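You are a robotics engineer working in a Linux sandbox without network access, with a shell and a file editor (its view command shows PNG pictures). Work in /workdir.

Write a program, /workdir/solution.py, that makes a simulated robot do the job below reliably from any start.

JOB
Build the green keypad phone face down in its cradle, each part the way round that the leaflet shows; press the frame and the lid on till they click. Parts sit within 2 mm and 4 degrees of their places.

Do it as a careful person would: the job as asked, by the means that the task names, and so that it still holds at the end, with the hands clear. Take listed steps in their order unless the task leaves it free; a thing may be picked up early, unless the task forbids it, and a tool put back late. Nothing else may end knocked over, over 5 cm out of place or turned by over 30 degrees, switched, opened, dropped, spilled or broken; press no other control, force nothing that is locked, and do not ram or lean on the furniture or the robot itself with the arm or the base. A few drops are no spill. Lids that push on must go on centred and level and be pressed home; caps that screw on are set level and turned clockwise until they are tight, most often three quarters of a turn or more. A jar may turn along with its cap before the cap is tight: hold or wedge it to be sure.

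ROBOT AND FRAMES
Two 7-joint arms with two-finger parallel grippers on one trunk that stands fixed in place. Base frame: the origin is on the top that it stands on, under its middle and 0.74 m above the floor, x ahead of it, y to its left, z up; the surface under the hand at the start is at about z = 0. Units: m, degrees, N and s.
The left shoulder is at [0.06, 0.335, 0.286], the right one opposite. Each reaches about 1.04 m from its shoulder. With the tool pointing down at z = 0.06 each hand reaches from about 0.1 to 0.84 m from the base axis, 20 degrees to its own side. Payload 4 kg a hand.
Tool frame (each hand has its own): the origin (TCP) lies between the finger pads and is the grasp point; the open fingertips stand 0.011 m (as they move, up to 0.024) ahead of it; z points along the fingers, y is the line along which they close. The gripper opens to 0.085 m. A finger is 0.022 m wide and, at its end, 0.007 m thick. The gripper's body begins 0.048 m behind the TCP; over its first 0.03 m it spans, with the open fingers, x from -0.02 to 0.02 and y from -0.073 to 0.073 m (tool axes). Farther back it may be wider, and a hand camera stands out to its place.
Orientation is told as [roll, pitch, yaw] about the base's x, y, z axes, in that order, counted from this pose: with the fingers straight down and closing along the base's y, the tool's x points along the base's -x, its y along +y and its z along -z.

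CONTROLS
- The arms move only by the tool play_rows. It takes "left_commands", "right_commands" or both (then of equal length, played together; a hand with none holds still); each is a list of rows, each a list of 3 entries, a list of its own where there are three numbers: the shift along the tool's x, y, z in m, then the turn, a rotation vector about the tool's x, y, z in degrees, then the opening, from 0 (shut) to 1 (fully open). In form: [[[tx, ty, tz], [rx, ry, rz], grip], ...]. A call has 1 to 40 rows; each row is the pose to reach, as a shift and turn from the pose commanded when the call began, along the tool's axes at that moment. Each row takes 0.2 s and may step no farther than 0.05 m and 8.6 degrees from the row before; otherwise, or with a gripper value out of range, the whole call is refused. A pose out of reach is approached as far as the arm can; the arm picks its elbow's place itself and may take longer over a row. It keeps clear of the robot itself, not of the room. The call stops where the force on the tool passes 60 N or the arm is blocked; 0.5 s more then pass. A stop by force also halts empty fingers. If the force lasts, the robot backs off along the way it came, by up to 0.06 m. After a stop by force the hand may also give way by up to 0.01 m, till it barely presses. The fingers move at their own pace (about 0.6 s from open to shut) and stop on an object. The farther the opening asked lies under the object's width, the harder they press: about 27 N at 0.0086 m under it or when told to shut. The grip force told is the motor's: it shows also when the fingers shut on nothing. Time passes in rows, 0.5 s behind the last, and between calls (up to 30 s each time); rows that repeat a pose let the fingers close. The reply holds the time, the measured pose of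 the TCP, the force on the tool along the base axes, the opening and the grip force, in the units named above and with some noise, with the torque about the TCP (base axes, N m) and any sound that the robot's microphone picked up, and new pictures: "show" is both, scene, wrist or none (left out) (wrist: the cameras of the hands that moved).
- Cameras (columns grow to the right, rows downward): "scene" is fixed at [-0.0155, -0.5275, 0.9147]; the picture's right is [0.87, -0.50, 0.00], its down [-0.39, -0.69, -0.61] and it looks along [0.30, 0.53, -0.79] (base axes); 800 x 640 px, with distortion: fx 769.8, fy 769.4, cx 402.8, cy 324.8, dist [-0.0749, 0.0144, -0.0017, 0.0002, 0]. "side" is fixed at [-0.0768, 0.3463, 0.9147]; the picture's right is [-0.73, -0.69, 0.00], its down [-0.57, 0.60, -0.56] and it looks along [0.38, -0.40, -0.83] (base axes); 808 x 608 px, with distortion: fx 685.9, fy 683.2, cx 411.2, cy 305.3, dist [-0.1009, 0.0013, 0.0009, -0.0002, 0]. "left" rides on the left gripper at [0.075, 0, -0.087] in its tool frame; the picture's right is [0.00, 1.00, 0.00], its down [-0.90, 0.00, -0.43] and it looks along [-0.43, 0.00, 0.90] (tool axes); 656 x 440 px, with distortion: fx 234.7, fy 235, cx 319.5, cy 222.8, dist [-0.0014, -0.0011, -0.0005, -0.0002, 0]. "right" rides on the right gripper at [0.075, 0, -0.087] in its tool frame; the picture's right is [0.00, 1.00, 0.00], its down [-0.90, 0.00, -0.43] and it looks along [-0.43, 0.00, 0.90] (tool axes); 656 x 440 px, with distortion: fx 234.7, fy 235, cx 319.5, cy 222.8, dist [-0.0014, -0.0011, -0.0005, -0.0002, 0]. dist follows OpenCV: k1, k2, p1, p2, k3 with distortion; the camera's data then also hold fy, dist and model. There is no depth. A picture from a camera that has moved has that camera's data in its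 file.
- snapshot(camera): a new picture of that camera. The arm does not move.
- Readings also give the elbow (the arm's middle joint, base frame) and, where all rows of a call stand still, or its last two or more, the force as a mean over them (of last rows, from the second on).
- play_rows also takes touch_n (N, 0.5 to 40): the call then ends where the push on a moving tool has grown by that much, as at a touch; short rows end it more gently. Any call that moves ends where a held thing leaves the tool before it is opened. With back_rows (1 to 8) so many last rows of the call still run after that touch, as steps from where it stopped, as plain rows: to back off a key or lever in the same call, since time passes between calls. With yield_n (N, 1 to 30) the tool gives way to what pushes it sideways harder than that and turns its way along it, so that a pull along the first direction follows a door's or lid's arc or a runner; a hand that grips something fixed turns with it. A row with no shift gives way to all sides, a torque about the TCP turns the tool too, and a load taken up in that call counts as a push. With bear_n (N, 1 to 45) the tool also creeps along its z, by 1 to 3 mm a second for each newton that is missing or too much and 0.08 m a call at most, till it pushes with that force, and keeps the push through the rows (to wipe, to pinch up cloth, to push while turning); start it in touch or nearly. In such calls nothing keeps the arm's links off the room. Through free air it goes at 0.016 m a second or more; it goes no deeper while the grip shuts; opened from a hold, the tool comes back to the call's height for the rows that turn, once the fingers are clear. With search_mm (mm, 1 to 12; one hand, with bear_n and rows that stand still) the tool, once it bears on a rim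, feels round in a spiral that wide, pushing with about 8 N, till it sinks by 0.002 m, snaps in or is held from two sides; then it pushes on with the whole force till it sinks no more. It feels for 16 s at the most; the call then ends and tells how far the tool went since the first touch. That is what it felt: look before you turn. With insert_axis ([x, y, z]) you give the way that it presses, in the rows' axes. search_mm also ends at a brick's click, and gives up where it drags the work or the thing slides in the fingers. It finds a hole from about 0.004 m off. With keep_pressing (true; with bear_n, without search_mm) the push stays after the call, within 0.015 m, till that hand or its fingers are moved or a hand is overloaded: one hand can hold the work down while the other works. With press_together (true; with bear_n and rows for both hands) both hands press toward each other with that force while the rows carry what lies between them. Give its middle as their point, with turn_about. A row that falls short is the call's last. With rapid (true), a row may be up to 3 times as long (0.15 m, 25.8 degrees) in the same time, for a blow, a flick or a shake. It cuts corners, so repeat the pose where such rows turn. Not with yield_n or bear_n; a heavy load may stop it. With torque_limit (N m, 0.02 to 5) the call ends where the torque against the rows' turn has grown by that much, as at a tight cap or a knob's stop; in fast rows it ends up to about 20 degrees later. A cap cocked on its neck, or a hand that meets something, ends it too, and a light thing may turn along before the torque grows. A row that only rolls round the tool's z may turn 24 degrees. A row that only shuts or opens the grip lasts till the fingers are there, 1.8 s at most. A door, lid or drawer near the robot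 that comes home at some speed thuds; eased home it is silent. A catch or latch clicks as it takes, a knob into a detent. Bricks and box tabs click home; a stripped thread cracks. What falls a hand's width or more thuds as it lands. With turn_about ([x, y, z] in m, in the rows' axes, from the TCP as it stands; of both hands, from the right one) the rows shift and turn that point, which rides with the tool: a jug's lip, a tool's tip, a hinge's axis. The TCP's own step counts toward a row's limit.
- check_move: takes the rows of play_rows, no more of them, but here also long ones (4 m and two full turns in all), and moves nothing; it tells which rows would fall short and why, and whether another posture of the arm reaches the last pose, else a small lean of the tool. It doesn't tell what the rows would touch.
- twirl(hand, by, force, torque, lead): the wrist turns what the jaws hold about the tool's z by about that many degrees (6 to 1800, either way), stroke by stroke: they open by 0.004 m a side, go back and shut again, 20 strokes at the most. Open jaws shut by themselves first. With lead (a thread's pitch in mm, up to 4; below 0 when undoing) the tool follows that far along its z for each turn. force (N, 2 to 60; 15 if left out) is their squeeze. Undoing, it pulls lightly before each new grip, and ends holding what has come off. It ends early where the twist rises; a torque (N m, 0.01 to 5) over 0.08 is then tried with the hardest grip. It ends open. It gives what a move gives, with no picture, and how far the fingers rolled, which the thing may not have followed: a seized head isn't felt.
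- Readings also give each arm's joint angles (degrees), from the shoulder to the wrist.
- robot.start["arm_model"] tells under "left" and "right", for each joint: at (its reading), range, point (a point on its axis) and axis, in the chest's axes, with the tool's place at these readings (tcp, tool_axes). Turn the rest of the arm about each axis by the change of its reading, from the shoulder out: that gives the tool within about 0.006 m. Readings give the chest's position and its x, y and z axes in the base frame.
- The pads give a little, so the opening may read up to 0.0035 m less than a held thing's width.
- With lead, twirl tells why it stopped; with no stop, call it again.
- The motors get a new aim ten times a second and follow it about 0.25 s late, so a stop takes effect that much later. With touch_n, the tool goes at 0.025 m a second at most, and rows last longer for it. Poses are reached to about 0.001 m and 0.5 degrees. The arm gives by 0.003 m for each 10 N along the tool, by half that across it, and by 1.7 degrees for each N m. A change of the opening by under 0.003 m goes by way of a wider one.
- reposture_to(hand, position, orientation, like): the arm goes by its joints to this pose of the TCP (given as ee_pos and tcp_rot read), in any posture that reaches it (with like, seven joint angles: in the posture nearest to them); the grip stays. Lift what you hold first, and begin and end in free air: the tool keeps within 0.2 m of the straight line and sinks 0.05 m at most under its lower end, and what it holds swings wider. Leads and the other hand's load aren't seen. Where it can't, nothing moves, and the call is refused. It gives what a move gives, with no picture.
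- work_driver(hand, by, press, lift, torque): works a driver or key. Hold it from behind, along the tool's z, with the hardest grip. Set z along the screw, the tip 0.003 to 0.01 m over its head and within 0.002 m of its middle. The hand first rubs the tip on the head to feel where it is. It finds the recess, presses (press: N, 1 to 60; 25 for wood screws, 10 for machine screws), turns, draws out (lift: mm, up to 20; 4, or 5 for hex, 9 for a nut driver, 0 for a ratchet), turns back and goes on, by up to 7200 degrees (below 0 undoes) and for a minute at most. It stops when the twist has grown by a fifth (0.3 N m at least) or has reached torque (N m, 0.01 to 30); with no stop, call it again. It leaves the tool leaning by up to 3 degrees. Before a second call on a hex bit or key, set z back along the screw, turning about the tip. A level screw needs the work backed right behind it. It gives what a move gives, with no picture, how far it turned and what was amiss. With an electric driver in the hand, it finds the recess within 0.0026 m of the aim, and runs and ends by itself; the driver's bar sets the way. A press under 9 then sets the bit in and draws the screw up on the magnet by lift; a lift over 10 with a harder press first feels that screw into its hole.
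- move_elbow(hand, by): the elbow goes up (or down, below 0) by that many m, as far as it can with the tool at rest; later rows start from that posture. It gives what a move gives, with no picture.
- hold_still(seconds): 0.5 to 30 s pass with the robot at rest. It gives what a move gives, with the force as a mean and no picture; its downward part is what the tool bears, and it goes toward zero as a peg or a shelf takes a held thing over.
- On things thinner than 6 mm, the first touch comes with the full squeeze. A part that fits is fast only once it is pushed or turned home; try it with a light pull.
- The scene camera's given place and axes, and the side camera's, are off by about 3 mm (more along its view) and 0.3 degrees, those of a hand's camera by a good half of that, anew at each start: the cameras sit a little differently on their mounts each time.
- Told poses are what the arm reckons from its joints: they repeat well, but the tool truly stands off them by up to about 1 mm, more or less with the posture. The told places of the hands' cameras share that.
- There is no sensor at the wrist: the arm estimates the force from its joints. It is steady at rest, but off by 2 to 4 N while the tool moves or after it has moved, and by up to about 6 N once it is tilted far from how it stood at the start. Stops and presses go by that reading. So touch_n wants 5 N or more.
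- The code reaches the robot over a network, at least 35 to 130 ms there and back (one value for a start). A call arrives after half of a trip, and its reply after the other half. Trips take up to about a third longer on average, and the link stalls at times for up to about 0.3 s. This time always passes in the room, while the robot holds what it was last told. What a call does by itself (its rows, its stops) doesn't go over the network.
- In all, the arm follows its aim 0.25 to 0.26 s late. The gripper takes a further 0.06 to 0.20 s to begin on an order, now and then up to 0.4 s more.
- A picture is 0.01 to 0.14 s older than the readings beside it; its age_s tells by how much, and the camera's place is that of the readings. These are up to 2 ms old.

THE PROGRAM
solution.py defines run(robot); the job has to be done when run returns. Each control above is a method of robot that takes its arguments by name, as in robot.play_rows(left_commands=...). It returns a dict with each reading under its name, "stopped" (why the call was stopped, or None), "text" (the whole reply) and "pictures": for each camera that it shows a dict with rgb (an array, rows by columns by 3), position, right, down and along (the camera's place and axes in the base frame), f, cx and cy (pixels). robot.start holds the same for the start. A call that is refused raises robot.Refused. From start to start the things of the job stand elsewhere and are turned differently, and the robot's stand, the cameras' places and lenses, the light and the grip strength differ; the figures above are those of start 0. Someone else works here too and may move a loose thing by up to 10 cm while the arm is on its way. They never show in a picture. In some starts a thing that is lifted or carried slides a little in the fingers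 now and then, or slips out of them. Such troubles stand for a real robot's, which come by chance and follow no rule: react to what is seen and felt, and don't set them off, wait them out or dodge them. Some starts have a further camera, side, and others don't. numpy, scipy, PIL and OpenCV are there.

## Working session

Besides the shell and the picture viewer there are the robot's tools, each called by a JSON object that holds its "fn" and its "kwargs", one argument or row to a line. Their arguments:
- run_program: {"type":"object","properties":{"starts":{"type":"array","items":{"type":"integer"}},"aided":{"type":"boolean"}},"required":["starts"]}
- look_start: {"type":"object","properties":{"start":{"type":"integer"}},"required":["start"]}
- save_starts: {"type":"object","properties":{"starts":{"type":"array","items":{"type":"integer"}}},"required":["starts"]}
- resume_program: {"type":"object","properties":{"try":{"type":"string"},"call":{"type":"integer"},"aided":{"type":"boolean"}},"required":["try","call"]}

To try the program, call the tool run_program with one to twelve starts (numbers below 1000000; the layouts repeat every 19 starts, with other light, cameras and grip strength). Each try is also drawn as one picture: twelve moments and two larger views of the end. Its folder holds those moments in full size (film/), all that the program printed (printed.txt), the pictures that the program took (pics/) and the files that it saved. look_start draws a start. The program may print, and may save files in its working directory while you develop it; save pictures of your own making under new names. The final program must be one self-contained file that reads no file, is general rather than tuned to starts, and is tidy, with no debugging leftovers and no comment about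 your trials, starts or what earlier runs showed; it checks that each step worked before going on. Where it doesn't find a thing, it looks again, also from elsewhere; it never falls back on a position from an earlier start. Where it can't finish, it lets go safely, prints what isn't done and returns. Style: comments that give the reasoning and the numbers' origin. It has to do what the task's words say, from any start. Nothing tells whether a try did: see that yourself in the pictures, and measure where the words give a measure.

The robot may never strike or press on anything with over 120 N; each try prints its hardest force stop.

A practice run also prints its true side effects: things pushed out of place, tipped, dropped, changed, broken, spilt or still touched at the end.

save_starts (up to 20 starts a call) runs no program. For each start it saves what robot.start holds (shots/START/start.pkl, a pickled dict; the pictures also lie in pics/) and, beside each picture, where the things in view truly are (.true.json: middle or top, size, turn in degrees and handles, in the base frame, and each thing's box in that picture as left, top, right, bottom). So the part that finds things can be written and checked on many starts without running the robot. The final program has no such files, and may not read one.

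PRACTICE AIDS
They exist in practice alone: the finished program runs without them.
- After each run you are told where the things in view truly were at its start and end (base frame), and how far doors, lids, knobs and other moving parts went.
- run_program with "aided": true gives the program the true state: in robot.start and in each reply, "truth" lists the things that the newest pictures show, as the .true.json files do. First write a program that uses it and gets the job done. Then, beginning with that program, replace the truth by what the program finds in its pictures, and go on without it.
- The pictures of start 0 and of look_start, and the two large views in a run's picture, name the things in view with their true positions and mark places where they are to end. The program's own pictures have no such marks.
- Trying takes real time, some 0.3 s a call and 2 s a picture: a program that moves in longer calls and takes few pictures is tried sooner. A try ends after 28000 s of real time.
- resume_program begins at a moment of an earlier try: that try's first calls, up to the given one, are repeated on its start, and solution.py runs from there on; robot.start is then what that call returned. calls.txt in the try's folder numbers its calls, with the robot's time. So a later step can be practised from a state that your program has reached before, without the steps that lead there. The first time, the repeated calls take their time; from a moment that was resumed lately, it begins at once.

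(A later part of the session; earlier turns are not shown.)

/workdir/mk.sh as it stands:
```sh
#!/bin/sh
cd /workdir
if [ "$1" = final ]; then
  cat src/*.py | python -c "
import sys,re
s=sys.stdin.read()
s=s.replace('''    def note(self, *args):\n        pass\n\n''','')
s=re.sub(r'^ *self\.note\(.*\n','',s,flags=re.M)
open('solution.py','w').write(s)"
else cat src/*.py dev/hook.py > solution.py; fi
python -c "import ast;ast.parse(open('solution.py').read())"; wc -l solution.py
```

```bash
cd /workdir; sed -n 1,420p src/50_task.py
```

```text
# ------------------------------------------------------------------ the leaflet's steps

# A handle is a place midway between two opposite walls, at the height for the fingertips, with its y across them.
# depth: how much of the walls' height the pads then cover; cost: how much worse it is than the part's best handle.
Handle = collections.namedtuple("Handle", "place width depth cost")
# base: what the part sits in; seat: where, in the base's frame; rim: how far the guides round the seat stand over it;
# symmetry: the turn after which it looks and fits the same (0: round); pad: a flat spot (u, z) to press on.
Step = collections.namedtuple("Step", "part base seat rim handles symmetry pad")
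# turned: by how much the part's frame is turned within its symmetry; hold: the tool in that frame;
# opening: of the fingers on their way down.
Grip = collections.namedtuple("Grip", "arm turned handle hold opening")


def walls(width, tips, top, spots, turned=0, middle=0.0):
    """Handles at these spots along two walls, which face across the part or, turned by 90 degrees, along it."""
    return [Handle(shift(middle, 0, tips) @ turn(z=turned) @ shift(spot), width, top - tips, abs(spot) / 2 + turned / 6)
            for spot in spots]


def sides(part, tips, top=None):
    """Handles on a part's own walls. All but the first are for a part that has fallen beside or onto something."""
    spots = (0, 7, -7) if part.small else (0, 12, -12) if part.length < 60 else (0, 16, -16, 32, -32, 48, -48)
    handles = walls(part.width, tips, top or part.body.top, spots)
    if part.length < 60:
        handles += walls(part.length, tips, part.body.top, spots, 90)
    return handles


SHELL_WALL = 4.5   # its height; only the posts at the corners stand higher
# The logic board is only 1.7 mm thick, so it is taken by the metal can on its back.
BY_THE_CAN = walls(25.8, 2.2, 5, [0], 0, 10.15) + walls(23.9, 2.2, 5, [0], 90, 10.15)

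# Each seat is the middle of the play (about 0.5 mm each way) that the part has in its guides.
STEPS = [
    Step(SHELL, CRADLE, shift(), 4.0, sides(SHELL, 1.0, SHELL_WALL), 360, (22, 1.5)),
    Step(EARPIECE, SHELL, shift(55, 0, 1.5) @ turn(z=90), 3.0, sides(EARPIECE, 0.3), 180, (0, 3)),
    Step(DISPLAY, SHELL, shift(21.5, 0, 1.5), 3.0, sides(DISPLAY, 0.3), 360, (0, 3)),
    Step(KEYPAD, SHELL, shift(-29.9, 0, 1.5), 3.0, sides(KEYPAD, 0.3), 360, (0, 3)),
    Step(LOGIC_BOARD, SHELL, shift(-0.2, 0, 4.5), 4.0, BY_THE_CAN, 360, (10, 5)),
    Step(FRAME, SHELL, shift(0, 0, 4.5), 4.0, sides(FRAME, 2.0), 360, (-12, 7)),
    Step(MOTOR, FRAME, shift(26.1, -15, 7), 2.0, sides(MOTOR, 2.4), 180, (0, 6)),
    Step(CAMERA, FRAME, shift(49.8, 0, 7), 2.0, sides(CAMERA, 2.4), 90, (0, 6)),
    Step(LOUDSPEAKER, FRAME, shift(26, 8, 7), 2.0, sides(LOUDSPEAKER, 2.4), 0, (0, 6)),
    Step(BATTERY, FRAME, shift(-22.2, 0, 7), 3.0, sides(BATTERY, 2.0), 360, (0, 6)),
    Step(LID, FRAME, shift(0, 0, 7), 7.0, sides(LID, 3.0), 360, (0, 9))]
CLICKING = (FRAME, LID)

BOARD_LEVEL, CRADLE_LEVEL, STAND_LEVEL = 8.0, 12.0, 15.0   # of their tops, over the mat
LEVELS = (0.0, BOARD_LEVEL, STAND_LEVEL, 22.0)             # where a part may come to lie; the last is the phone
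LOOK_HEIGHT = 35.0    # over a grip, for the close pictures
CARRY_HEIGHT = 38.0   # of fingertips and load: the open phone, the tallest thing on the way, is 30 mm high
FAIR_MISFIT, FAIR_SUPPORT = 0.4, 0.55   # a part in plain view has a misfit under 0.25 and a support over 0.65
FIRM = 12.0           # N of squeeze
# The farthest that the hand can lean each way, 25 mm clear of the mat. Together they make a quarter turn.
TURNING_LEANS = (52, -38)


def level(pose, z=None):
    """The pose laid flat, at its own height or another."""
    return shift(pose[0, 3], pose[1, 3], pose[2, 3] if z is None else z) @ turn(z=heading(pose))


def tilt(pose):
    return np.degrees(np.arccos(min(abs(pose[2, 2]), 1.0)))


def apart(a, b):
    """The distance between two poses in the table plane."""
    return norm(a[:2, 3] - b[:2, 3])


def holding(handle, lean, flip):
    """The tool in a part's frame, leaning about the line along which it closes, its camera to one end or the other."""
    tool = turn(y=lean) @ turn(z=flip) @ DOWN
    # A leaning pad touches the part in a triangle at its lower corner; the triangle's middle goes to the handle.
    lower, reach = -np.sign(round(tool[2, 0], 6)), tip_reach(handle.width)
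    inset = handle.depth / (3 * abs(np.tan(np.radians(lean))) + 1e-6)
    contact, corner = apply(tool, [(lower * max(PAD_HALF_WIDTH - inset, 0), 0, reach),
                                   (lower * PAD_HALF_WIDTH, 0, reach)])
    return handle.place @ shift(-contact[0], 0, -corner[2]) @ tool


def levelled(handle, pose, share):
    """The handle of a sloping part, rolled toward the level about its lower wall by this share of the slope."""
    slope = np.degrees(np.arcsin((pose @ handle.place)[2, 1]))
    lower = shift(y=-np.sign(slope) * handle.width / 2)
    return handle._replace(place=handle.place @ lower @ turn(x=-slope * share) @ np.linalg.inv(lower),
                           cost=handle.cost + abs(slope) * (0.5 + share))


def handles_at(step, pose):
    """The handles of a part at this pose. On a slope the fingers may need to stand more upright than the part."""
    return [levelled(handle, pose, share) for handle in step.handles
            for share in ((0, 0.5, 1) if tilt(pose) > 5 else (0,))]


def lifted(grip, pose, height):
    """The tool at this height over its grip on a part at this pose."""
    return shift(*(pose @ grip.handle.place)[:3, 2] * height) @ pose @ grip.hold


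def finger_points(opening):
    """Points on the fingers' ends and outsides in the tool's frame, with 1 mm to spare."""
    half, tip = opening / 2, tip_reach(opening)
    return np.array([(x, side * (half + out), tip - up) for x in (-12, -6, 0, 6, 12) for side in (1, -1)
                     for out, up in ((0, 0), (8, 0), (11, 8), (17, 18), (25, 30))])


def angles_for(step, span=360):
    span = min(span, step.symmetry)
    return np.arange(-span / 2, span / 2 + 0.1, 7.5 if step.part.small else 4)


def spread(step, u, v, z, lean, yaw):
    """A spread for fit. A small part's lean does not show in a picture, nor a round one's yaw."""
    lean = min(lean, 0.3) if step.part.small else lean
    return u, v, z, lean, lean, yaw if step.symmetry else 0.01


def covers(face, pose, points, margin=0):
    """Which points lie over or under the rectangle round a face of a thing at this pose."""
    local = apply(np.linalg.inv(pose), points)[..., :2]
    return ((face.outline.min(axis=0) - margin < local) & (local < face.outline.max(axis=0) + margin)).all(axis=-1)


def underside(part, pose):
    """The height of a part's lowest corner."""
    return apply(pose, part.rim)[:, 2].min()


def fingertips_on(point, angle):
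    """The upright tool, with this heading, whose shut fingertips end at the point."""
    return shift(*point) @ turn(z=angle) @ DOWN @ shift(z=-tip_reach(0))


# ------------------------------------------------------------------ the job

class Record:
    """What has happened so far with the part whose turn it is, so that no mistake is made twice."""

    def __init__(self, pose):
        self.last_seen = self.lost_at = pose     # where it last lay, and where the hand was when trouble came
        self.grip = None                         # the one last planned
        self.mistaken = []                       # spots where a close look did not show it
        self.failed = []                         # places of handles that did not hold
        self.unreached = []                      # grips that the arm could not get to
        self.misses = 0                          # how often the fingers closed past it


class Job:
    def __init__(self, robot):
        self.room = Room()
        self.arms = {side: Arm(robot, side, self.room) for side in OUTWARD}
        self.arm = None                          # the one at work; the other is parked
        self.views = []                          # of the whole table, from the last survey
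        self.cradle = None                       # as last seen
        self.furniture = []                      # the boards and stands with their poses
        self.built = {CRADLE: np.eye(4)}         # what is in place, in the cradle's frame
        self.lying = {}                          # the loose parts, as last seen
        self.clearing = None                     # an arm and a spot where it can turn a part over
        self.record = Record(np.eye(4))

    def use(self, arm):
        for other in self.arms.values():
            if other is not arm:
                other.park()
        self.arm = arm

    def seat(self, step):
        return self.cradle @ self.built[step.base] @ step.seat

    def things(self, but):
        """All known things with their poses, but for this one."""
        poses = {**self.lying, **{thing: self.cradle @ pose for thing, pose in self.built.items()}}
        return [(thing, pose) for thing, pose in poses.items() if thing is not but] + self.furniture

    def on_phone(self, pose):
        return covers(SHELL.body, self.cradle, pose[:3, 3])

    def note(self, *args):
        pass

    # ---- finding

    def survey(self, offset=0.0):
        """Pictures of the whole table, 130 mm apart so that each spot is clear of the fingers in one of them.
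        Each hand is rolled toward the trunk to take in the space beside it."""
        self.views = []
        for arm in sorted(self.arms.values(), key=lambda arm: (arm is not self.arm, arm.side == "left")):
            self.use(arm)
            outward, snapshots = OUTWARD[arm.side], []
            arm.opening = FULL_OPENING
            for y in {"left": (360, 230, 100), "right": (-480, -350, -220, -90)}[arm.side]:
                arm.travel(shift(340, y - offset * outward, 125) @ turn(y=10) @ turn(z=90 * outward) @ DOWN, 125)
                snapshots.append(arm.snapshot())
            if arm.gain is None:
                arm.calibrate(snapshots)
            self.views += [View(*snapshot, arm.mount, arm.gain) for snapshot in snapshots]

    def take_stock(self):
        """Find the cradle, the leaflet and the parts as they are laid out."""
        for offset in (0.0, 65.0, 30.0):
            self.survey(offset)
            misfit, self.cradle = search(CRADLE, self.views, shift(300, 0, CRADLE_LEVEL), 240,
                                         np.arange(-180, 180, 4), 3.0)
            if misfit < FAIR_MISFIT:
                break
        else:
            raise Trouble("the cradle is not to be seen")
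        self.room.leaflet_foot = find_leaflet(self.views, self.cradle)[1:]
        # Large parts first: they are the surer finds, and their details must not pass for small parts.
        for step in sorted(STEPS, key=lambda step: (step.part is LID, -step.part.length)):
            taken = [(part.body, pose) for part, pose in self.lying.items()]
            finds = self.search_table(step, [3.0 if step.part in CLICKING else STAND_LEVEL], taken)
            misfit, pose = min(finds, key=lambda find: find[0])
            self.note("survey", step.part, [], pose, misfit, 0)
            if misfit < FAIR_MISFIT:
                self.lying[step.part] = pose
        boards = find_patches(self.views, "board", level(self.cradle, BOARD_LEVEL), 560, 2.0)
        self.furniture = [(block("board", short, long, BOARD_LEVEL, "board"), level(pose, 0))
                          for pose, short, long in boards if 150 < short < long < 280]
        # A stand is two thirds as large as its part, and ends 13 mm short of a long one's ends.
        self.furniture += [(block("stand", max(part.length * 2 / 3, part.length - 26), part.width * 2 / 3,
                                  STAND_LEVEL - BOARD_LEVEL, "slate"), level(pose, BOARD_LEVEL))
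                           for part, pose in self.lying.items() if part not in CLICKING]

    def allowing(self, taken=(), margin=0):
        """A test for where a part can be: before the leaflet, short of the neighbouring workplaces, not within the
        faces that are taken and not where it was looked for in vain."""
        def allowed(points):
            x, y = points[..., 0], points[..., 1]
            a, b = self.room.leaflet_foot
            free = (0 < x) & (x < a + b * y) & (-600 < y - self.cradle[1, 3]) & (y - self.cradle[1, 3] < 420)
            for face, pose in taken:
                free &= ~covers(face, pose, points, margin)
            for pose in self.record.mistaken:
                free &= np.hypot(x - pose[0, 3], y - pose[1, 3]) > 12
            return free
        return allowed

    def lookalikes(self, step, tumbled=False):
        """The faces in sight, with their poses, whose paint is like the one by which a small part is known."""
        order = list(self.built)
        covered = order[1:order.index(step.base)]
        paint = "gold" if step.part is EARPIECE and not tumbled else step.part.body.paint
        return [(face, pose) for thing, pose in self.things(step.part) if step.part.small and thing not in covered
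                for face in thing.faces if face.paint and alike(face.paint, paint)]

    def search_table(self, step, levels, taken):
        """The best misfit and pose of a part, face up, in each picture of the survey and at each level. A large
        part may lie across two pictures."""
        part = step.part
        areas = [([view], view.camera[1, 3], 260) for view in self.views] + [(self.views, -60, 480)] * (not part.small)
        return [search(part, views, shift(270, y, z), reach, angles_for(step), 1.25 if part.small else 2.5,
                       self.allowing(taken)) for views, y, reach in areas for z in levels]

    def seek(self, step):
        """The likeliest place in the survey for a part that has got lost, or None. It may lie on anything, a small
        one on any of its faces, and most likely near the way that it was carried."""
        part, start, end = step.part, self.record.last_seen, self.record.lost_at

        def doubt(misfit, pose, lookalikes):   # what is seen at a slant may be 8 mm from where it seems to be
            detour = apart(start, pose) + apart(pose, end) - apart(start, end)
            return misfit + min(detour / 3000, 0.2) + 0.15 * (not self.allowing(lookalikes, 8)(pose[:3, 3]))

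        lookalikes = self.lookalikes(step)
        finds = [(doubt(misfit, pose, lookalikes), pose) for misfit, pose in self.search_table(step, LEVELS, lookalikes)
                 if misfit < FAIR_MISFIT + 0.1]
        if part.small:
            lookalikes = self.lookalikes(step, tumbled=True)
            finds += [(doubt(0.15, pose, lookalikes), pose) for view in self.views
                      for pose, _, _ in find_tumbled(part, view, shift(270, view.camera[1, 3], 10), 260, 0.8, 6)
                      if self.allowing(lookalikes)(pose[:3, 3])]
        return min(finds, key=lambda find: find[0], default=(0, None))[1]

    def leads(self, step):
        """Places to look for a lost part: the three likeliest from each of three surveys, taken from other spots."""
        for offset in (0.0, 65.0, 30.0):
            self.survey(offset)
            for _ in range(3):
                lead = self.seek(step)
                if lead is not None:
                    self.note("survey", step.part, [], lead, 0, 0)
                    yield lead

    def measure(self, step, views, guess, reach, span):
        """The pose of a part that lies face up in these close views, or None."""
        part = step.part
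        allowed = self.allowing(self.lookalikes(step) if reach > 20 else ())
        finds = sorted((search(part, views, level(guess, z), reach, angles_for(step, span),
                               0.7 if part.small else 1.5, allowed) for z in range(0, 32, 4)), key=lambda find: find[0])
        misfit, starts = finds[0][0], [pose for _, pose in finds[:3]]
        if not part.small:   # it may lean on something
            starts += [starts[0] @ turn(x, y) for x in (0, -14, 14) for y in (0, -6, 6) if x or y]
        pose, support = best_fit(part.edges, views, starts, spread(step, 5, 5, 5, 4, 5), 4 if part.small else 8)
        self.note("measure", part, views, pose, misfit, support)
        return pose if support > max(FAIR_SUPPORT, misfit + 0.36) else None

    def sight_base(self, step, views, poses):
        """Renew the poses of the cradle and of the step's base from views that show the part at these poses.

        The arm's reckoning is off by a millimetre or two, differently in each posture; that drops out when seat and
        part are taken from the same pictures."""
        def clear_of(parts):
            things = [(part, self.cradle @ self.built[part]) for part in parts]
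            return [view.without((step.part, pose), *things) for view, pose in zip(views, poses)]

        order = list(self.built)
        clear, known = clear_of(order[1:]), level(self.cradle, CRADLE_LEVEL)
        pose, support = fit(CRADLE.edges, clear, self.cradle, (4, 4, 2, 0.25, 0.25, 2), known, rough=7)
        if support < 0.75:
            start = search(CRADLE, clear, known, 12, np.arange(-4, 5), 1.0)[1]
            pose, support = fit(CRADLE.edges, clear, start, (4, 4, 2, 0.25, 0.25, 2), known, rough=7)
        self.note("cradle", CRADLE, clear, pose, 0, support)
        if support < 0.6:
            raise Trouble("the cradle does not show clearly")
        self.cradle = pose
        if step.base is not CRADLE:   # the phone has some play in the cradle
            clear = clear_of(order[order.index(step.base) + 1:])
            pose, support = fit(step.base.edges, clear, self.cradle @ self.built[step.base],
                                (0.4, 0.4, 0.01, 0.01, 0.01, 0.3), rough=3)
            self.note("base", step.base, clear, pose, 0, support)
            if support > 0.7:
                self.built[step.base] = between(self.cradle, pose)

    # ---- picking

    def ground(self, part, points, margin=0):
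        """How high the mat or anything known on it stands at each of these points, this part aside."""
        heights = np.zeros(len(points))
        for thing, pose in self.things(part):
            inside = covers(thing.body, pose, points, margin)
            if inside.any():
                depth = thing.body.top - apply(np.linalg.inv(pose), points)[:, 2]
                heights = np.maximum(heights, (points[:, 2] + depth) * inside)
        return heights

    def hindrance(self, part, tool, opening, margin=0):
        """How deep the fingers would reach into anything but this part."""
        points = apply(tool, finger_points(opening))
        return max(0.0, (self.ground(part, points, margin) - points[:, 2]).max())

    def plan(self, step, pose, goal):
        """The best grip that an arm can take at the part's pose and bring to the goal, or None. The costs count
        like degrees of lean."""
        options = []
        for turned, handle in [(turned, handle) for turned in np.arange(0, 360, step.symmetry or 30)
                               for handle in handles_at(step, pose @ turn(z=turned))]:
            start = pose @ turn(z=turned)
            place = start @ handle.place
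            failures = sum(apart(place, failed) < 4 and norm(np.cross(place[:3, 1], failed[:3, 1])) < 0.08
                           for failed in self.record.failed)
            cost = handle.cost + 25 * failures + abs(wrap(heading(start) - heading(goal))) / 4
            leans = [0] if step.part.small and norm(handle.place[:2, 3]) else range(-40, 41, 10)
            for arm, flip, lean in itertools.product(self.arms.values(), (180, 0), leans):
                # Upright fingers hold best, and the camera sees best from the upper side of a lean.
                awkward = abs(lean) * (2 if step.part.height < 6.5 else 1) + 15 * (lean * (flip - 90) > 0)
                options.append((cost + awkward + 3 * (flip == 0) + 4 * (arm is not self.arm),
                                arm, turned, handle, lean, flip))
        best, least = None, np.inf
        for cost, arm, turned, handle, lean, flip in sorted(options, key=lambda option: option[0]):
            if cost >= least:
                break
            start, hold = pose @ turn(z=turned), holding(handle, lean, flip)
            margin = min(self.room.margin(arm.side, shift(z=z) @ place @ hold)
                         for place in (start, goal) for z in (0, LOOK_HEIGHT))
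            cost += 3 * max(0, 12 - margin) + 20 * sum(grip.arm is arm and norm(rotvec(between(grip.hold, hold))) < 15
                                                       for grip in self.record.unreached)
            for spare, extra in ((8, 0), (4.5, 5)) if margin > 0 and cost < least else ():
                # A millimetre of hindrance may be an error of the pictures; each further one costs pad on the walls.
                # Things may also stand 3 mm from where they seem to.
                sure, feared = (max(0, self.hindrance(step.part, start @ hold, handle.width + spare, near) - 1)
                                for near in (0, 3))
                total = cost + extra + 9 * sure + 3 * feared
                if total < least:
                    best, least = Grip(arm, turned, handle, hold, handle.width + spare), total
        self.record.grip = best
        return best

    def cramp(self, step, pose, margin=0):
        """The hindrance to the fingers at the freest handle of a part at this pose."""
        return min(self.hindrance(step.part, pose @ holding(handle, 0, 0), handle.width + 4.5, margin)
                   for handle in handles_at(step, pose))

    def failures_at(self, part, pose):
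        return sum(covers(part.body, pose, failed[:3, 3], 8) for failed in self.record.failed)

    def ways_out(self, step, pose):
        """The ways to drag a part: each as its cost, the shut fingers on the part's top, and the shift."""
        part = step.part
        rim, top = apply(pose, part.rim), apply(pose, (step.pad[0], 0, step.pad[1]))

        def blocked(push):   # how much of the rim would be inside other things; at the start that is an error
            return np.mean(self.ground(part, rim + push) > rim[:, 2] + 1.5)

        for angle in range(0, 360, 15):
            direction = turn(z=angle)[:3, 0]
            # Next to a wall only the fingers' narrow side gets near enough, and only over the part's far edge.
            tools = [fingertips_on(top + ahead * direction, angle) for ahead in (0, 5, min(10, part.width / 2 + 7))]
            tool = next((tool for tool in tools if self.hindrance(part, tool, 0, 1) < 0.5), None)
            for distance in range(5, 141, 5) if tool is not None else ():
                push = direction * distance
                if (blocked(push) > blocked(0) or self.hindrance(part, shift(*push) @ tool, 0) > 0.5
                        or not self.allowing()(rim + push + (30, 0, 0)).all()):
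                    break
                if distance >= 15 and distance % 10:
                    under = self.ground(part, rim + push, 2)
                    cramp = self.cramp(step, level(shift(*push) @ pose, under.max()), 4)
                    yield 12 * max(1, cramp) + 15 * (np.ptp(under) > 1) + distance / 4, tool, shift(*push)

    def drag(self, step, pose):
        """Slide a part that has fallen among other things to where the fingers have more room. The fingertips' rubber
        grips its top better than the mat holds it. Returns about where it is then, or None if there is no way."""
        if self.on_phone(pose):   # its guides are in the way
            return None
        for _, tool, push in sorted(self.ways_out(step, pose), key=lambda way: way[0]):
            margin, arm, tool = max(((min(self.room.margin(arm.side, place) for place in (tool, push @ tool)), arm, tool)
                                     for arm in self.arms.values() for tool in (tool, tool @ turn(z=180))),
```

```bash
cd /workdir; sed -n 421,1000p src/50_task.py; cat dev/hook.py; cat dev/x_drop.py
```

```text
                                    key=lambda option: min(option[0], 10) + (option[1] is self.arm))
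            if margin > 0:
                print(f"The {step.part.name} leaves no room for the fingers.")
                self.use(arm)
                arm.opening = 0.0
                arm.travel(shift(z=15) @ tool, CARRY_HEIGHT + 30)
                arm.feel(shift(z=-8) @ tool, 1.5)
                arm.send(straight(arm.aim, push @ arm.aim, 3.6), bear_n=7)   # the reading is off by up to 4 N
                self.note("dragged", step.part, [], push @ pose, norm(push[:3, 3]), 0)
                arm.rise(max(10, CARRY_HEIGHT - tips_height(arm.aim, 0)))
                self.record.failed = []
                return push @ pose
        return None

    def look_over(self, grip, pose):
        """Two close views of a part at this pose, the last from over the grip."""
        arm, over = grip.arm, shift(z=LOOK_HEIGHT) @ pose @ grip.hold
        self.use(arm)
        arm.opening = FULL_OPENING
        steps = ((0, 50, 0), (0, -50, 0), (0, 50, 25), (0, -50, 25), (45, 0, 0), (-45, 0, 0), (0, 0, 30))
        beside = arm.freest([shift(*apply(turn(z=heading(over)), step)) @ over for step in steps])
        views = []
        for stop, height in ((beside, CARRY_HEIGHT + 30), (over, 0)):
            arm.travel(stop, height)
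            views.append(arm.look())
        return views

    def approach(self, step):
        """Bring a hand over the part, face up, and measure it from two sides; returns the grip and the part's pose."""
        part, record, leads, drags = step.part, self.record, self.leads(step), 0
        for _ in range(16):
            guess = self.lying[part] if part in self.lying else next(leads, None)
            if guess is None:
                break
            grip, pose = self.plan(step, guess, self.seat(step)), None
            if grip:
                views = self.look_over(grip, guess @ turn(z=grip.turned))
                pose = self.measure(step, views, guess, 16, 45)
            self.lying.pop(part, None)
            if pose is not None and apart(guess, pose) < 10 and norm(rotvec(between(guess, pose))) < 12:
                self.lying[part] = record.last_seen = pose
                stuck = self.cramp(step, pose) > 2.5 + 2 * drags or self.failures_at(part, pose) > 1
                moved = self.drag(step, pose) if stuck else None
                if moved is not None:
                    self.lying[part], drags = moved, drags + 1
                    continue
                grip = record.grip = self.plan(step, pose, self.seat(step)) or grip   # the close look may change it
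                pose = pose @ turn(z=grip.turned)
                self.use(grip.arm)
                grip.arm.opening = FULL_OPENING
                over = shift(z=LOOK_HEIGHT) @ pose @ grip.hold
                grip.arm.travel(over, CARRY_HEIGHT + 30 if apart(over, grip.arm.aim) > 20 else 0)
                return grip, pose
            if grip and pose is None:   # someone may have moved it by up to 100 mm
                pose = self.measure(step, views[1:], guess, 110, 360)
            if grip and pose is None and part.small:
                pose = self.right(step, guess)
                leads = leads if pose is None else self.leads(step)
            if pose is None:
                record.mistaken.append(guess)
            else:
                self.lying[part] = record.last_seen = pose
        record.mistaken = []
        raise Trouble(f"the {part.name} is not to be found")

    def see_held(self, step, view, held, just_gripped=False):
        """The held part in the tool's frame. The pads fix its place across them and its yaw.

        The camera rides along, so a shift along the pads and one along the fingers look much alike. Closing may lift
        a part by a millimetre or two and does not shift it; later on, a larger change has to be a slide."""
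        def loose(along, up):
            roll, pitch = (0.3, 0.3) if part.small else (2.0, 2.0)
            return (along, 0.4, up, roll, pitch, 0.3) if abs(held[1, 1]) > 0.7 else (0.4, along, up, pitch, roll, 0.3)

        part, start = step.part, view.tool @ held
        pose, support = fit(part.edges, [view], start, loose(0.3, 1.5) if just_gripped else loose(0.6, 0.5))
        if support < FAIR_SUPPORT or abs(between(start, pose)[2, 3]) > 2.5:
            pose, support = fit(part.edges, [view], search(part, [view], start, 12, [0], 0.7)[1], loose(3, 0.5))
        self.note("held", part, [view], pose, 0, support)
        # Between the fingers a small part may lie in shade too deep to show its edges.
        return between(view.tool, pose) if support > FAIR_SUPPORT else held

    def pick(self, step, grip, pose):
        """Take the part up; returns its pose in the tool's frame."""
        part, arm, handle = step.part, grip.arm, grip.handle
        self.record.failed.append(pose @ handle.place)
        arm.opening = handle.width + 8
        # High enough for the fingers to be over whatever stands beside the part.
        lift = max(part.height + 4 - handle.place[2, 3], self.hindrance(part, pose @ grip.hold, arm.opening, 3) + 3)
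        arm.move(lifted(grip, pose, lift), 12)
        view = arm.look()
        pose, support = fit(part.edges, [view], pose, spread(step, 2, 2, 0.3, 0.3, 1), rough=3)
        self.note("last", part, [view], pose, 0, support)
        if support < FAIR_SUPPORT:
            raise Trouble(f"the {part.name} is no longer under the hand")
        # Two pictures give the height to 1 mm, a touch beside the walls to 0.3 mm: the fingertips come down on the
        # part's own ground, on the board under its stand, or beside the can on the logic board.
        floors = [part.body.top] if part is LOGIC_BOARD else [0, BOARD_LEVEL - STAND_LEVEL]
        if grip.opening != arm.opening:
            arm.set_opening(grip.opening)
        arm.move(lifted(grip, pose, lift))
        arm.feel(lifted(grip, pose, floors[-1] - 7 - handle.place[2, 3]), 1.5)
        floor = tips_height(between(pose @ handle.place, arm.pose), arm.width) + handle.place[2, 3]
        self.note("ground", part, [], pose, floor, 0)
        if self.on_phone(pose):   # there the fingers may have gone down past its base
            floor = max(floor, min(0, self.seat(step)[2, 3] - pose[2, 3]))
        elif tilt(pose) < 2.5 or part is LOGIC_BOARD:
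            for height in floors:
                if abs(floor - height) < 3:
                    pose, floor = pose @ shift(z=floor - height), height
                    pose = fit(part.edges, [view], pose, spread(step, 2, 2, 0.01, 0.3, 1))[0]
        if floor > handle.place[2, 3] + handle.depth - 1.2:
            raise Trouble(f"the fingers met something on the way down to the {part.name}")
        arm.settle(lifted(grip, pose, max(-1.5 * self.record.misses, floor + 0.5 - handle.place[2, 3])), 0.45)
        # Fingers that shut in one go flick a light part up when one of them meets it first. So they first push it to
        # the middle without clamping it; 3 mm under its width then squeeze with about 10 N.
        arm.set_opening(handle.width + 1.2)
        arm.set_opening(handle.width - 3)
        self.note("closed", part, [], pose, arm.width, arm.squeeze)
        if abs(arm.width - handle.width) > 2 or not arm.holds():
            self.record.misses += 1
            raise Trouble(f"the fingers closed to {arm.width:.1f} mm on the {part.name}")
        if arm.squeeze < FIRM:
            arm.set_opening(handle.width - 6.5)
        # Closing centres the part and squares it to the pads; its height and its place along the pads stay.
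        x, _, z = between(arm.pose, pose @ grip.hold)[:3, 3]
        held = shift(x, 0, z) @ np.linalg.inv(grip.hold)
        arm.rise(max(12, CARRY_HEIGHT - underside(part, pose)), 5)
        del self.lying[part]
        self.record.failed.pop()
        return self.see_held(step, arm.look(), held, just_gripped=True)

    # ---- turning a small part face up

    def find_clearing(self):
        """An arm and a spot of bare mat, with a heading, where that arm can lean its hand both ways."""
        self.survey()
        points = grid(level(self.cradle, 0), 75, 4.0)
        bare = (paint_maps(self.views, points, ["mat"])["mat"] < 0.45) & self.allowing()(points)
        space = cv2.distanceTransform(np.pad(bare, 1).astype(np.uint8), cv2.DIST_L2, 5)[1:-1:5, 1:-1:5] * 4
        holds = [holding(walls(15, 0.3, 6, [0])[0], lean, 0) for lean in (0, *TURNING_LEANS)]
        options = []
        # The leaning fingers need 36 mm of bare mat all round.
        for point in points[::5, ::5][space >= min(36, 0.8 * space.max())]:
            for arm, angle in itertools.product(self.arms.values(), range(0, 360, 45)):
                spot = shift(*point) @ turn(z=angle)
                margin = min(self.room.margin(arm.side, shift(z=40) @ spot @ hold) for hold in holds)
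                options.append((min(margin, 35) - apart(spot, self.cradle) / 10, arm, spot))
        return max(options, key=lambda option: option[0])[1:]

    def outline(self, step, guess):
        """A tumbled part near the guess as a plain block with its pose, or None. It is looked at from straight above,
        where its place does not depend on its height."""
        part, allowed = step.part, self.allowing(self.lookalikes(step, tumbled=True))
        for _ in range(2):
            poses = [shift(*guess[:2, 3], guess[2, 3] + 45) @ turn(z=heading(self.arm.aim) + angle) @ DOWN
                     @ shift(-TOLD_MOUNT[0, 3]) for angle in (0, 45, -45, 90, -90, 135, -135, 180)]
            arms = [arm for arm in self.arms.values() if self.room.margin(arm.side, arm.freest(poses)) > 0]
            if not arms:
                return None
            self.use(self.arm if self.arm in arms else arms[0])
            self.arm.travel(self.arm.freest(poses), CARRY_HEIGHT + 15)
            view = self.arm.look()
            patches = [patch for patch in find_tumbled(part, view, level(guess) @ shift(z=part.height), 40, 0.4, 3.5)
                       if allowed(patch[0][:3, 3])]
            if not patches:
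                return None
            pose, short, long = min(patches, key=lambda patch: apart(patch[0], guess))
            pose = level(pose, self.ground(part, pose[None, :3, 3])[0])
            moved, guess = norm((pose - guess)[:3, 3]), pose
            self.note("outline", part, [view], pose, long, short)
            if moved < 5:
                break
        # Of the part's three sizes, the one that is not seen is its height now.
        _, _, height = min(itertools.permutations((part.length, part.width, part.height)),
                           key=lambda sizes: abs(sizes[0] - short) + abs(sizes[1] - long))
        return block(part.name, short, long, height, part.body.paint), pose

    def right(self, step, guess):
        """Bring a small part that lies on its back or side a quarter turn on, or first to a spot with room for that.
        Returns where it is then, or None if it isn't near the guess.

        All turns go the same way about the part's long level axis, so its face is up after three at the most."""
        found = self.outline(step, guess)
        if found is None or self.failures_at(*found) > 3:
            return None
        body, pose = found
        print(f"The {step.part.name} does not lie face up.")
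        if self.clearing is None:
            self.clearing = self.find_clearing()
        arm, clearing = self.clearing
        pose = pose @ turn(z=180 * (abs(wrap(heading(pose) - heading(clearing))) > 90))
        # The pad's corner goes 2 mm past the part's middle, which shortens its fall when it is let go.
        handle = walls(body.width, 0.3, 13, [0])[0]
        first, second = (holding(handle, lean, 0) for lean in TURNING_LEANS)
        if apart(pose, clearing) > 20 or self.room.margin(arm.side, level(pose, 20) @ first) < 0:
            tumbled = step._replace(part=body, handles=sides(body, 0.3), symmetry=180, pad=(0, body.height))
            stuck = self.cramp(tumbled, pose) > 2.5 or self.failures_at(body, pose) > 1
            moved = self.drag(tumbled, pose) if stuck and body.height < 8 else None   # a taller one would topple
            grip = self.plan(tumbled, pose, clearing)
            if moved is not None or grip is None:
                return moved
            arm, handle, first, second = grip.arm, grip.handle, grip.hold, grip.hold
            pose = pose @ turn(z=grip.turned)
        self.lying[step.part] = pose
        self.record.failed.append(pose @ handle.place)
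        self.use(arm)
        arm.opening = handle.width + 8
        arm.travel(shift(z=25) @ pose @ first, CARRY_HEIGHT + 30)
        arm.feel(level(pose, -5) @ first, 1.5)
        arm.rise(1.0)
        while arm.squeeze < 8 and arm.opening > 0:
            arm.set_opening(max(0.0, arm.opening - 3.5))
        self.note("grabbed", step.part, [], pose, arm.width, arm.squeeze)
        if not arm.holds():
            raise Trouble(f"the fingers missed the tumbled {step.part.name}")
        arm.rise(max(10, CARRY_HEIGHT - tips_height(arm.pose, arm.width)), 5)
        del self.lying[step.part]
        self.record.failed.pop()
        over = shift(z=CARRY_HEIGHT) @ clearing
        arm.travel(over @ first, 0)
        arm.move(over @ second)
        arm.move(shift(z=15) @ clearing @ second, 10)
        arm.feel(shift(z=-5) @ clearing @ second)
        arm.rise(0.7)
        arm.set_opening(arm.width + 4)
        arm.rise(CARRY_HEIGHT)
        self.note("turned", step.part, [], clearing, first is not second, 0)
        return clearing

    # ---- placing

    def place(self, step, held):
        part, arm = step.part, self.arm
        width, over = arm.width, shift(z=step.rim + 10) @ self.seat(step) @ np.linalg.inv(held)
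        lowest = min(tips_height(over, width), underside(part, over @ held))
        arm.travel(over, over[2, 3] + CARRY_HEIGHT - lowest)
        for again in (True, False):
            if not arm.holds():
                raise Trouble(f"the {part.name} has left the fingers")
            view = arm.look()
            held = self.see_held(step, view, held)
            self.sight_base(step, [view], [view.tool @ held])
            goal = self.seat(step) @ np.linalg.inv(held)
            if again:
                arm.move(shift(z=step.rim + 3) @ goal)
        # Thin parts sink below the shell's wall. Fingers that open on that wall would drag the shell out of the
        # cradle, so they stay 0.8 mm over it and the part falls the last 3 mm into its guides.
        fall = (self.cradle[2, 3] + SHELL_WALL + 0.8 - tips_height(goal, width)) * (step.base is SHELL)
        arm.settle(shift(z=fall if fall > 0 else step.rim + 0.8) @ goal)
        self.note("over", part, [], arm.pose @ held, 0, 0)
        if fall <= 0:
            arm.feel(shift(z=-5) @ goal)   # the arm gives 0.3 mm a newton, so a touch is felt 2 mm past the contact
        self.note("down", part, [], arm.pose @ held, arm.pose[2, 3] - goal[2, 3], fall)
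        arm.set_opening(width + 2.5)
        arm.rise(part.height + 3, 3)

    def inspect(self, step):
        """How the part lies relative to its seat, from a slanting view and one from nearly above."""
        part, arm = step.part, self.arm
        arm.opening = FULL_OPENING
        slanting = shift(z=max(0.0, self.seat(step)[2, 3] + part.height + 28 - arm.aim[2, 3])) @ arm.aim
        above = arm.freest([shift(*apply(turn(z=heading(slanting)), aside)) @ slanting
                            for aside in ((55, 0, 0), (0, 50, 0), (0, -50, 0))])
        views = []
        for stop in (slanting, above):
            arm.move(stop)
            views.append(arm.look())
        self.sight_base(step, views, [self.seat(step)] * 2)
        seat = self.seat(step)
        pose, support = fit(part.edges, views, seat, spread(step, 3, 3, 2, 2, 5))
        if support < 0.75:
            misfit, start = search(part, views, shift(z=step.rim) @ seat, 12, angles_for(step, 30), 0.7)
            pose, support = max((pose, support), fit(part.edges, views, start, spread(step, 3, 3, 2, 4, 5)),
                                key=lambda found: found[1])
        self.note("seated", part, views, pose, 0, support)
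        if support < FAIR_SUPPORT:
            self.lying[part] = seat
            raise Trouble(f"the {part.name} is not to be seen at its place")
        return between(seat, pose)

    def touch_top(self, step, offset):
        """Put the shut fingertips on a part that lies at this offset from its seat; returns how far its top stands
        over where it belongs."""
        arm, (u, z) = self.arm, step.pad
        seat = self.seat(step)
        top, home = apply(seat @ offset, (u, 0, z)), apply(seat, (u, 0, z))
        tool = arm.freest([fingertips_on(top, heading(arm.aim) + angle) for angle in (0, 90, -90, 180)])
        arm.opening = 0.0
        arm.travel(shift(z=max(10.0, arm.aim[2, 3] - tool[2, 3])) @ tool, 0)
        arm.move(shift(z=5) @ tool, 10)
        if not arm.feel(shift(z=-7) @ tool):
            raise Trouble(f"the fingertips did not meet the {step.part.name}")
        height = tips_height(arm.pose, 0) - home[2]
        self.note("touch", step.part, [], arm.pose, height, offset[2, 3])
        return height

    def nudge(self, step, offset):
        """With the fingertips on a part that rests on its guides, slide it to its seat and once round that. As it
        drops in, the push fades."""
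        arm, seat = self.arm, level(self.seat(step))
        start = shift(z=-1.3) @ arm.pose   # 1.3 mm past the touch press with about 4 N
        home = seat @ np.linalg.inv(level(offset, 0)) @ between(seat, start)
        circle = [shift(1.2 * np.cos(angle), 1.2 * np.sin(angle)) @ home for angle in np.radians(range(0, 361, 45))]
        arm.send([start] + straight(start, home, 1.5, 2.0) + circle + [home])
        self.note("slid", step.part, [], arm.pose, arm.force[2], arm.pose[2, 3] - start[2, 3])
        arm.aim = arm.pose.copy()

    def clicked(self):
        return any("snap" in arm.heard for arm in self.arms.values())

    def press(self, step):
        """With the fingertips on the part, press till it has clicked; the touch that set it down may have done it."""
        for force in (15, 30, 44):
            self.arm.send([self.arm.aim] * 8, bear_n=force)
            self.note("press", step.part, [], self.arm.pose, force, self.clicked())
            if self.clicked():
                return

    def make_sure(self, step):
        """See and feel that the part that was set down is home, and help it there if it is only just off.

        Off its seat a part rides 2 mm or more up on a guide. The limits below lie between that and the errors of
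        picture and touch, which are up to 0.8 mm, 1 degree of lean and 3 degrees of yaw for the small parts."""
        part, home = step.part, False
        for tries_left in (3, 2, 1, 0):
            offset = self.inspect(step)
            off, yaw = norm(offset[:2, 3]), abs(heading(offset))
            flat = part.small or offset[2, 3] < 1 and tilt(offset) < 1.5
            if home and (self.clicked() or off < 1.5 and yaw < 3.5 and flat or off < 2 and not tries_left):
                self.built[part] = self.built[step.base] @ step.seat @ level(offset, 0)
                self.lying.pop(part, None)
                return
            if not self.clicked() and (off > 5 or yaw > 10 or not tries_left):
                break
            height = self.touch_top(step, offset)
            if part in CLICKING:
                if not self.clicked() and (off > 1.5 or yaw > 1.5 or tries_left < 3):
                    self.nudge(step, offset)
                else:
                    self.press(step)
                if not self.clicked() and tries_left < 3:
                    self.press(step)
                home = self.clicked()
            else:
                home = height < 0.8
                if not (home and off < 1.5 and yaw < 3.5 and flat):
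                    self.nudge(step, offset)
            self.arm.rise(10, 4)
        self.lying[part] = self.seat(step) @ offset
        raise Trouble(f"the {part.name} did not go home")

    def let_go(self, reset=False):
        """Set down what the hand may hold, right where it is, and lift the hand clear. To reset the arm is to park
        it, which gets it out of an awkward posture."""
        arm = self.arm
        try:
            arm.aim = arm.pose.copy()
            if arm.holds():
                arm.feel(shift(z=-tips_height(arm.pose, arm.width) - 3) @ arm.aim, 4.5)
                arm.rise(1.0)
            arm.set_opening(min(arm.width + 6, FULL_OPENING))
            arm.rise(max(0.0, CARRY_HEIGHT - tips_height(arm.pose, arm.width)))
            if reset:
                arm.park()
        except Trouble as trouble:
            print(f"While letting go, {trouble}.")

    def install(self, step):
        record = self.record = Record(self.lying.get(step.part, self.cradle))
        for arm in self.arms.values():
            arm.heard = ""
        checked = False   # whether the part has been looked over in the phone since it was last held
        for _ in range(10):
            try:
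                if not (step.part in CLICKING and self.clicked()):   # else a lift would take the phone along
                    grip, pose = self.approach(step)
                    seat = self.seat(step)
                    # A part that slipped out over its seat may have fallen right in.
                    if checked or apart(pose, seat) > 3 or abs(wrap(heading(pose) - heading(seat), step.symmetry or 1)) > 8:
                        checked = False
                        self.place(step, self.pick(step, grip, pose))
                checked = True
                return self.make_sure(step)
            except Trouble as trouble:
                print(f"Trying again: {trouble}.")
                self.note("trouble", step.part, [], self.arm.pose, 0, 0)
                record.lost_at = self.arm.pose
                if isinstance(trouble, OutOfReach) and record.grip:
                    record.unreached.append(record.grip)
                self.let_go(reset=isinstance(trouble, OutOfReach))
        raise Trouble(f"the {step.part.name} could not be put in")

    def assemble(self):
        self.take_stock()
        for step in STEPS:
            self.install(step)
        self.arm.rise(80, 30)


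def run(robot):
    job = Job(robot)
    try:
        job.assemble()
        print("The phone is built; the frame and the lid have clicked.")
    except Trouble as trouble:
        job.let_go()
        print(f"Not done: {trouble}. Not in place:", ", ".join(step.part.name for step in STEPS
                                                               if step.part not in job.built))


# ---- development logging
import pickle, time, traceback
np.set_printoptions(precision=2, suppress=True, linewidth=200)
_N={'front shell':SHELL,'earpiece':EARPIECE,'small display':DISPLAY,'rubber keypad':KEYPAD,'logic board':LOGIC_BOARD,'middle frame':FRAME,'vibration motor':MOTOR,'square camera':CAMERA,'round loudspeaker':LOUDSPEAKER,'slim battery':BATTERY,'battery lid':LID}
_L=[]; _T={}; _V=[]
class _R:
    def __init__(s,r): s._r=r; s.start=r.start; s.Refused=r.Refused; s.n=0; s.t=0
    def __getattr__(s,k):
        f=getattr(s._r,k)
        def g(**kw):
            r=f(**kw); s.n+=1
            for t in r.get('truth',[]) or []: _T[t['name']]=dict(t,call=s.n)
            s.t=r.get('t',s.t)
            if k!='snapshot': _L.append(dict(kind='call',n=s.n,f=k,kw=kw,reply={a:b for a,b in r.items() if a not in('pictures','truth')},truth={t['name']:(t['centre'],t['yaw'],t.get('tilt'),t['foot_top_z']) for t in r.get('truth',[]) or [] if t['name'] in _N}))
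            return r
        return g
_vi=View.__init__
def _init(self,*a):
    _vi(self,*a); self.id=len(_V); _V.append(a+(dict(_T),))
View.__init__=_init
def _note(job,tag,part,views,pose,a,b):
    arm=job.arm
    _L.append(dict(kind='note',tag=tag,part=part.name,views=[v.id for v in views],pose=np.copy(pose),a=a,b=b,n=_rob.n,t=_rob.t,truth=dict(_T),side=arm.side,tool=arm.pose.copy(),aim=arm.aim.copy(),cradle=None if job.cradle is None else job.cradle.copy(),built={k.name:v.copy() for k,v in job.built.items()},lying={k.name:v.copy() for k,v in job.lying.items()},force=arm.force,width=arm.width))
Job.note=_note
_run=run
def run(robot):
    global _rob
    _rob=_R(robot)
    for t in robot.start.get('truth',[]) or []: _T[t['name']]=t
    try: _run(_rob)
    except Exception: print(traceback.format_exc()[-900:])
    print('calls',_rob.n,'t',_rob.t)
    pickle.dump((_L,_V),open('log.pkl','wb'))

# ---- experiment: drop every part once on its way
_place=Job.place; _install=Job.install; _done=set(); _rng=[None]
def _p(job,step,held):
    arm=job.arm
    if _rng[0] is None: _rng[0]=np.random.default_rng(int(abs(_rob.start['left_joint angles'][0])*10+abs(_rob.start['right_joint angles'][3])*1000))
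    g=_rng[0]
    if step.part not in _done and DROP(step):
        _done.add(step.part)
        over=shift(z=step.rim+10)@job.seat(step)@np.linalg.inv(held)
        poses=arm.route(over,arm.aim[2,3]); k=int(g.integers(max(1,len(poses)//4),len(poses)))
        arm.play(poses[:k])
        if step.part.small:
            p=shift(z=8)@arm.aim@turn(y=-g.uniform(20,45))
            if job.room.margin(arm.side,p)>0: arm.move(p)
        arm.set_opening(arm.width+5); arm.look()
        job.note('drop',step.part,[],arm.pose@held,0,0)
        raise Trouble('dropped '+step.part.name)
    _place(job,step,held)
def _i(job,step):
    try: _install(job,step)
    except Trouble as t:
        print('GAVE UP',t)
        if step.part in (SHELL,FRAME): raise
Job.place=_p; Job.install=_i
DROP=lambda step:True
```

```bash
cd /workdir; ./mk.sh
```

```text
1651 solution.py
```

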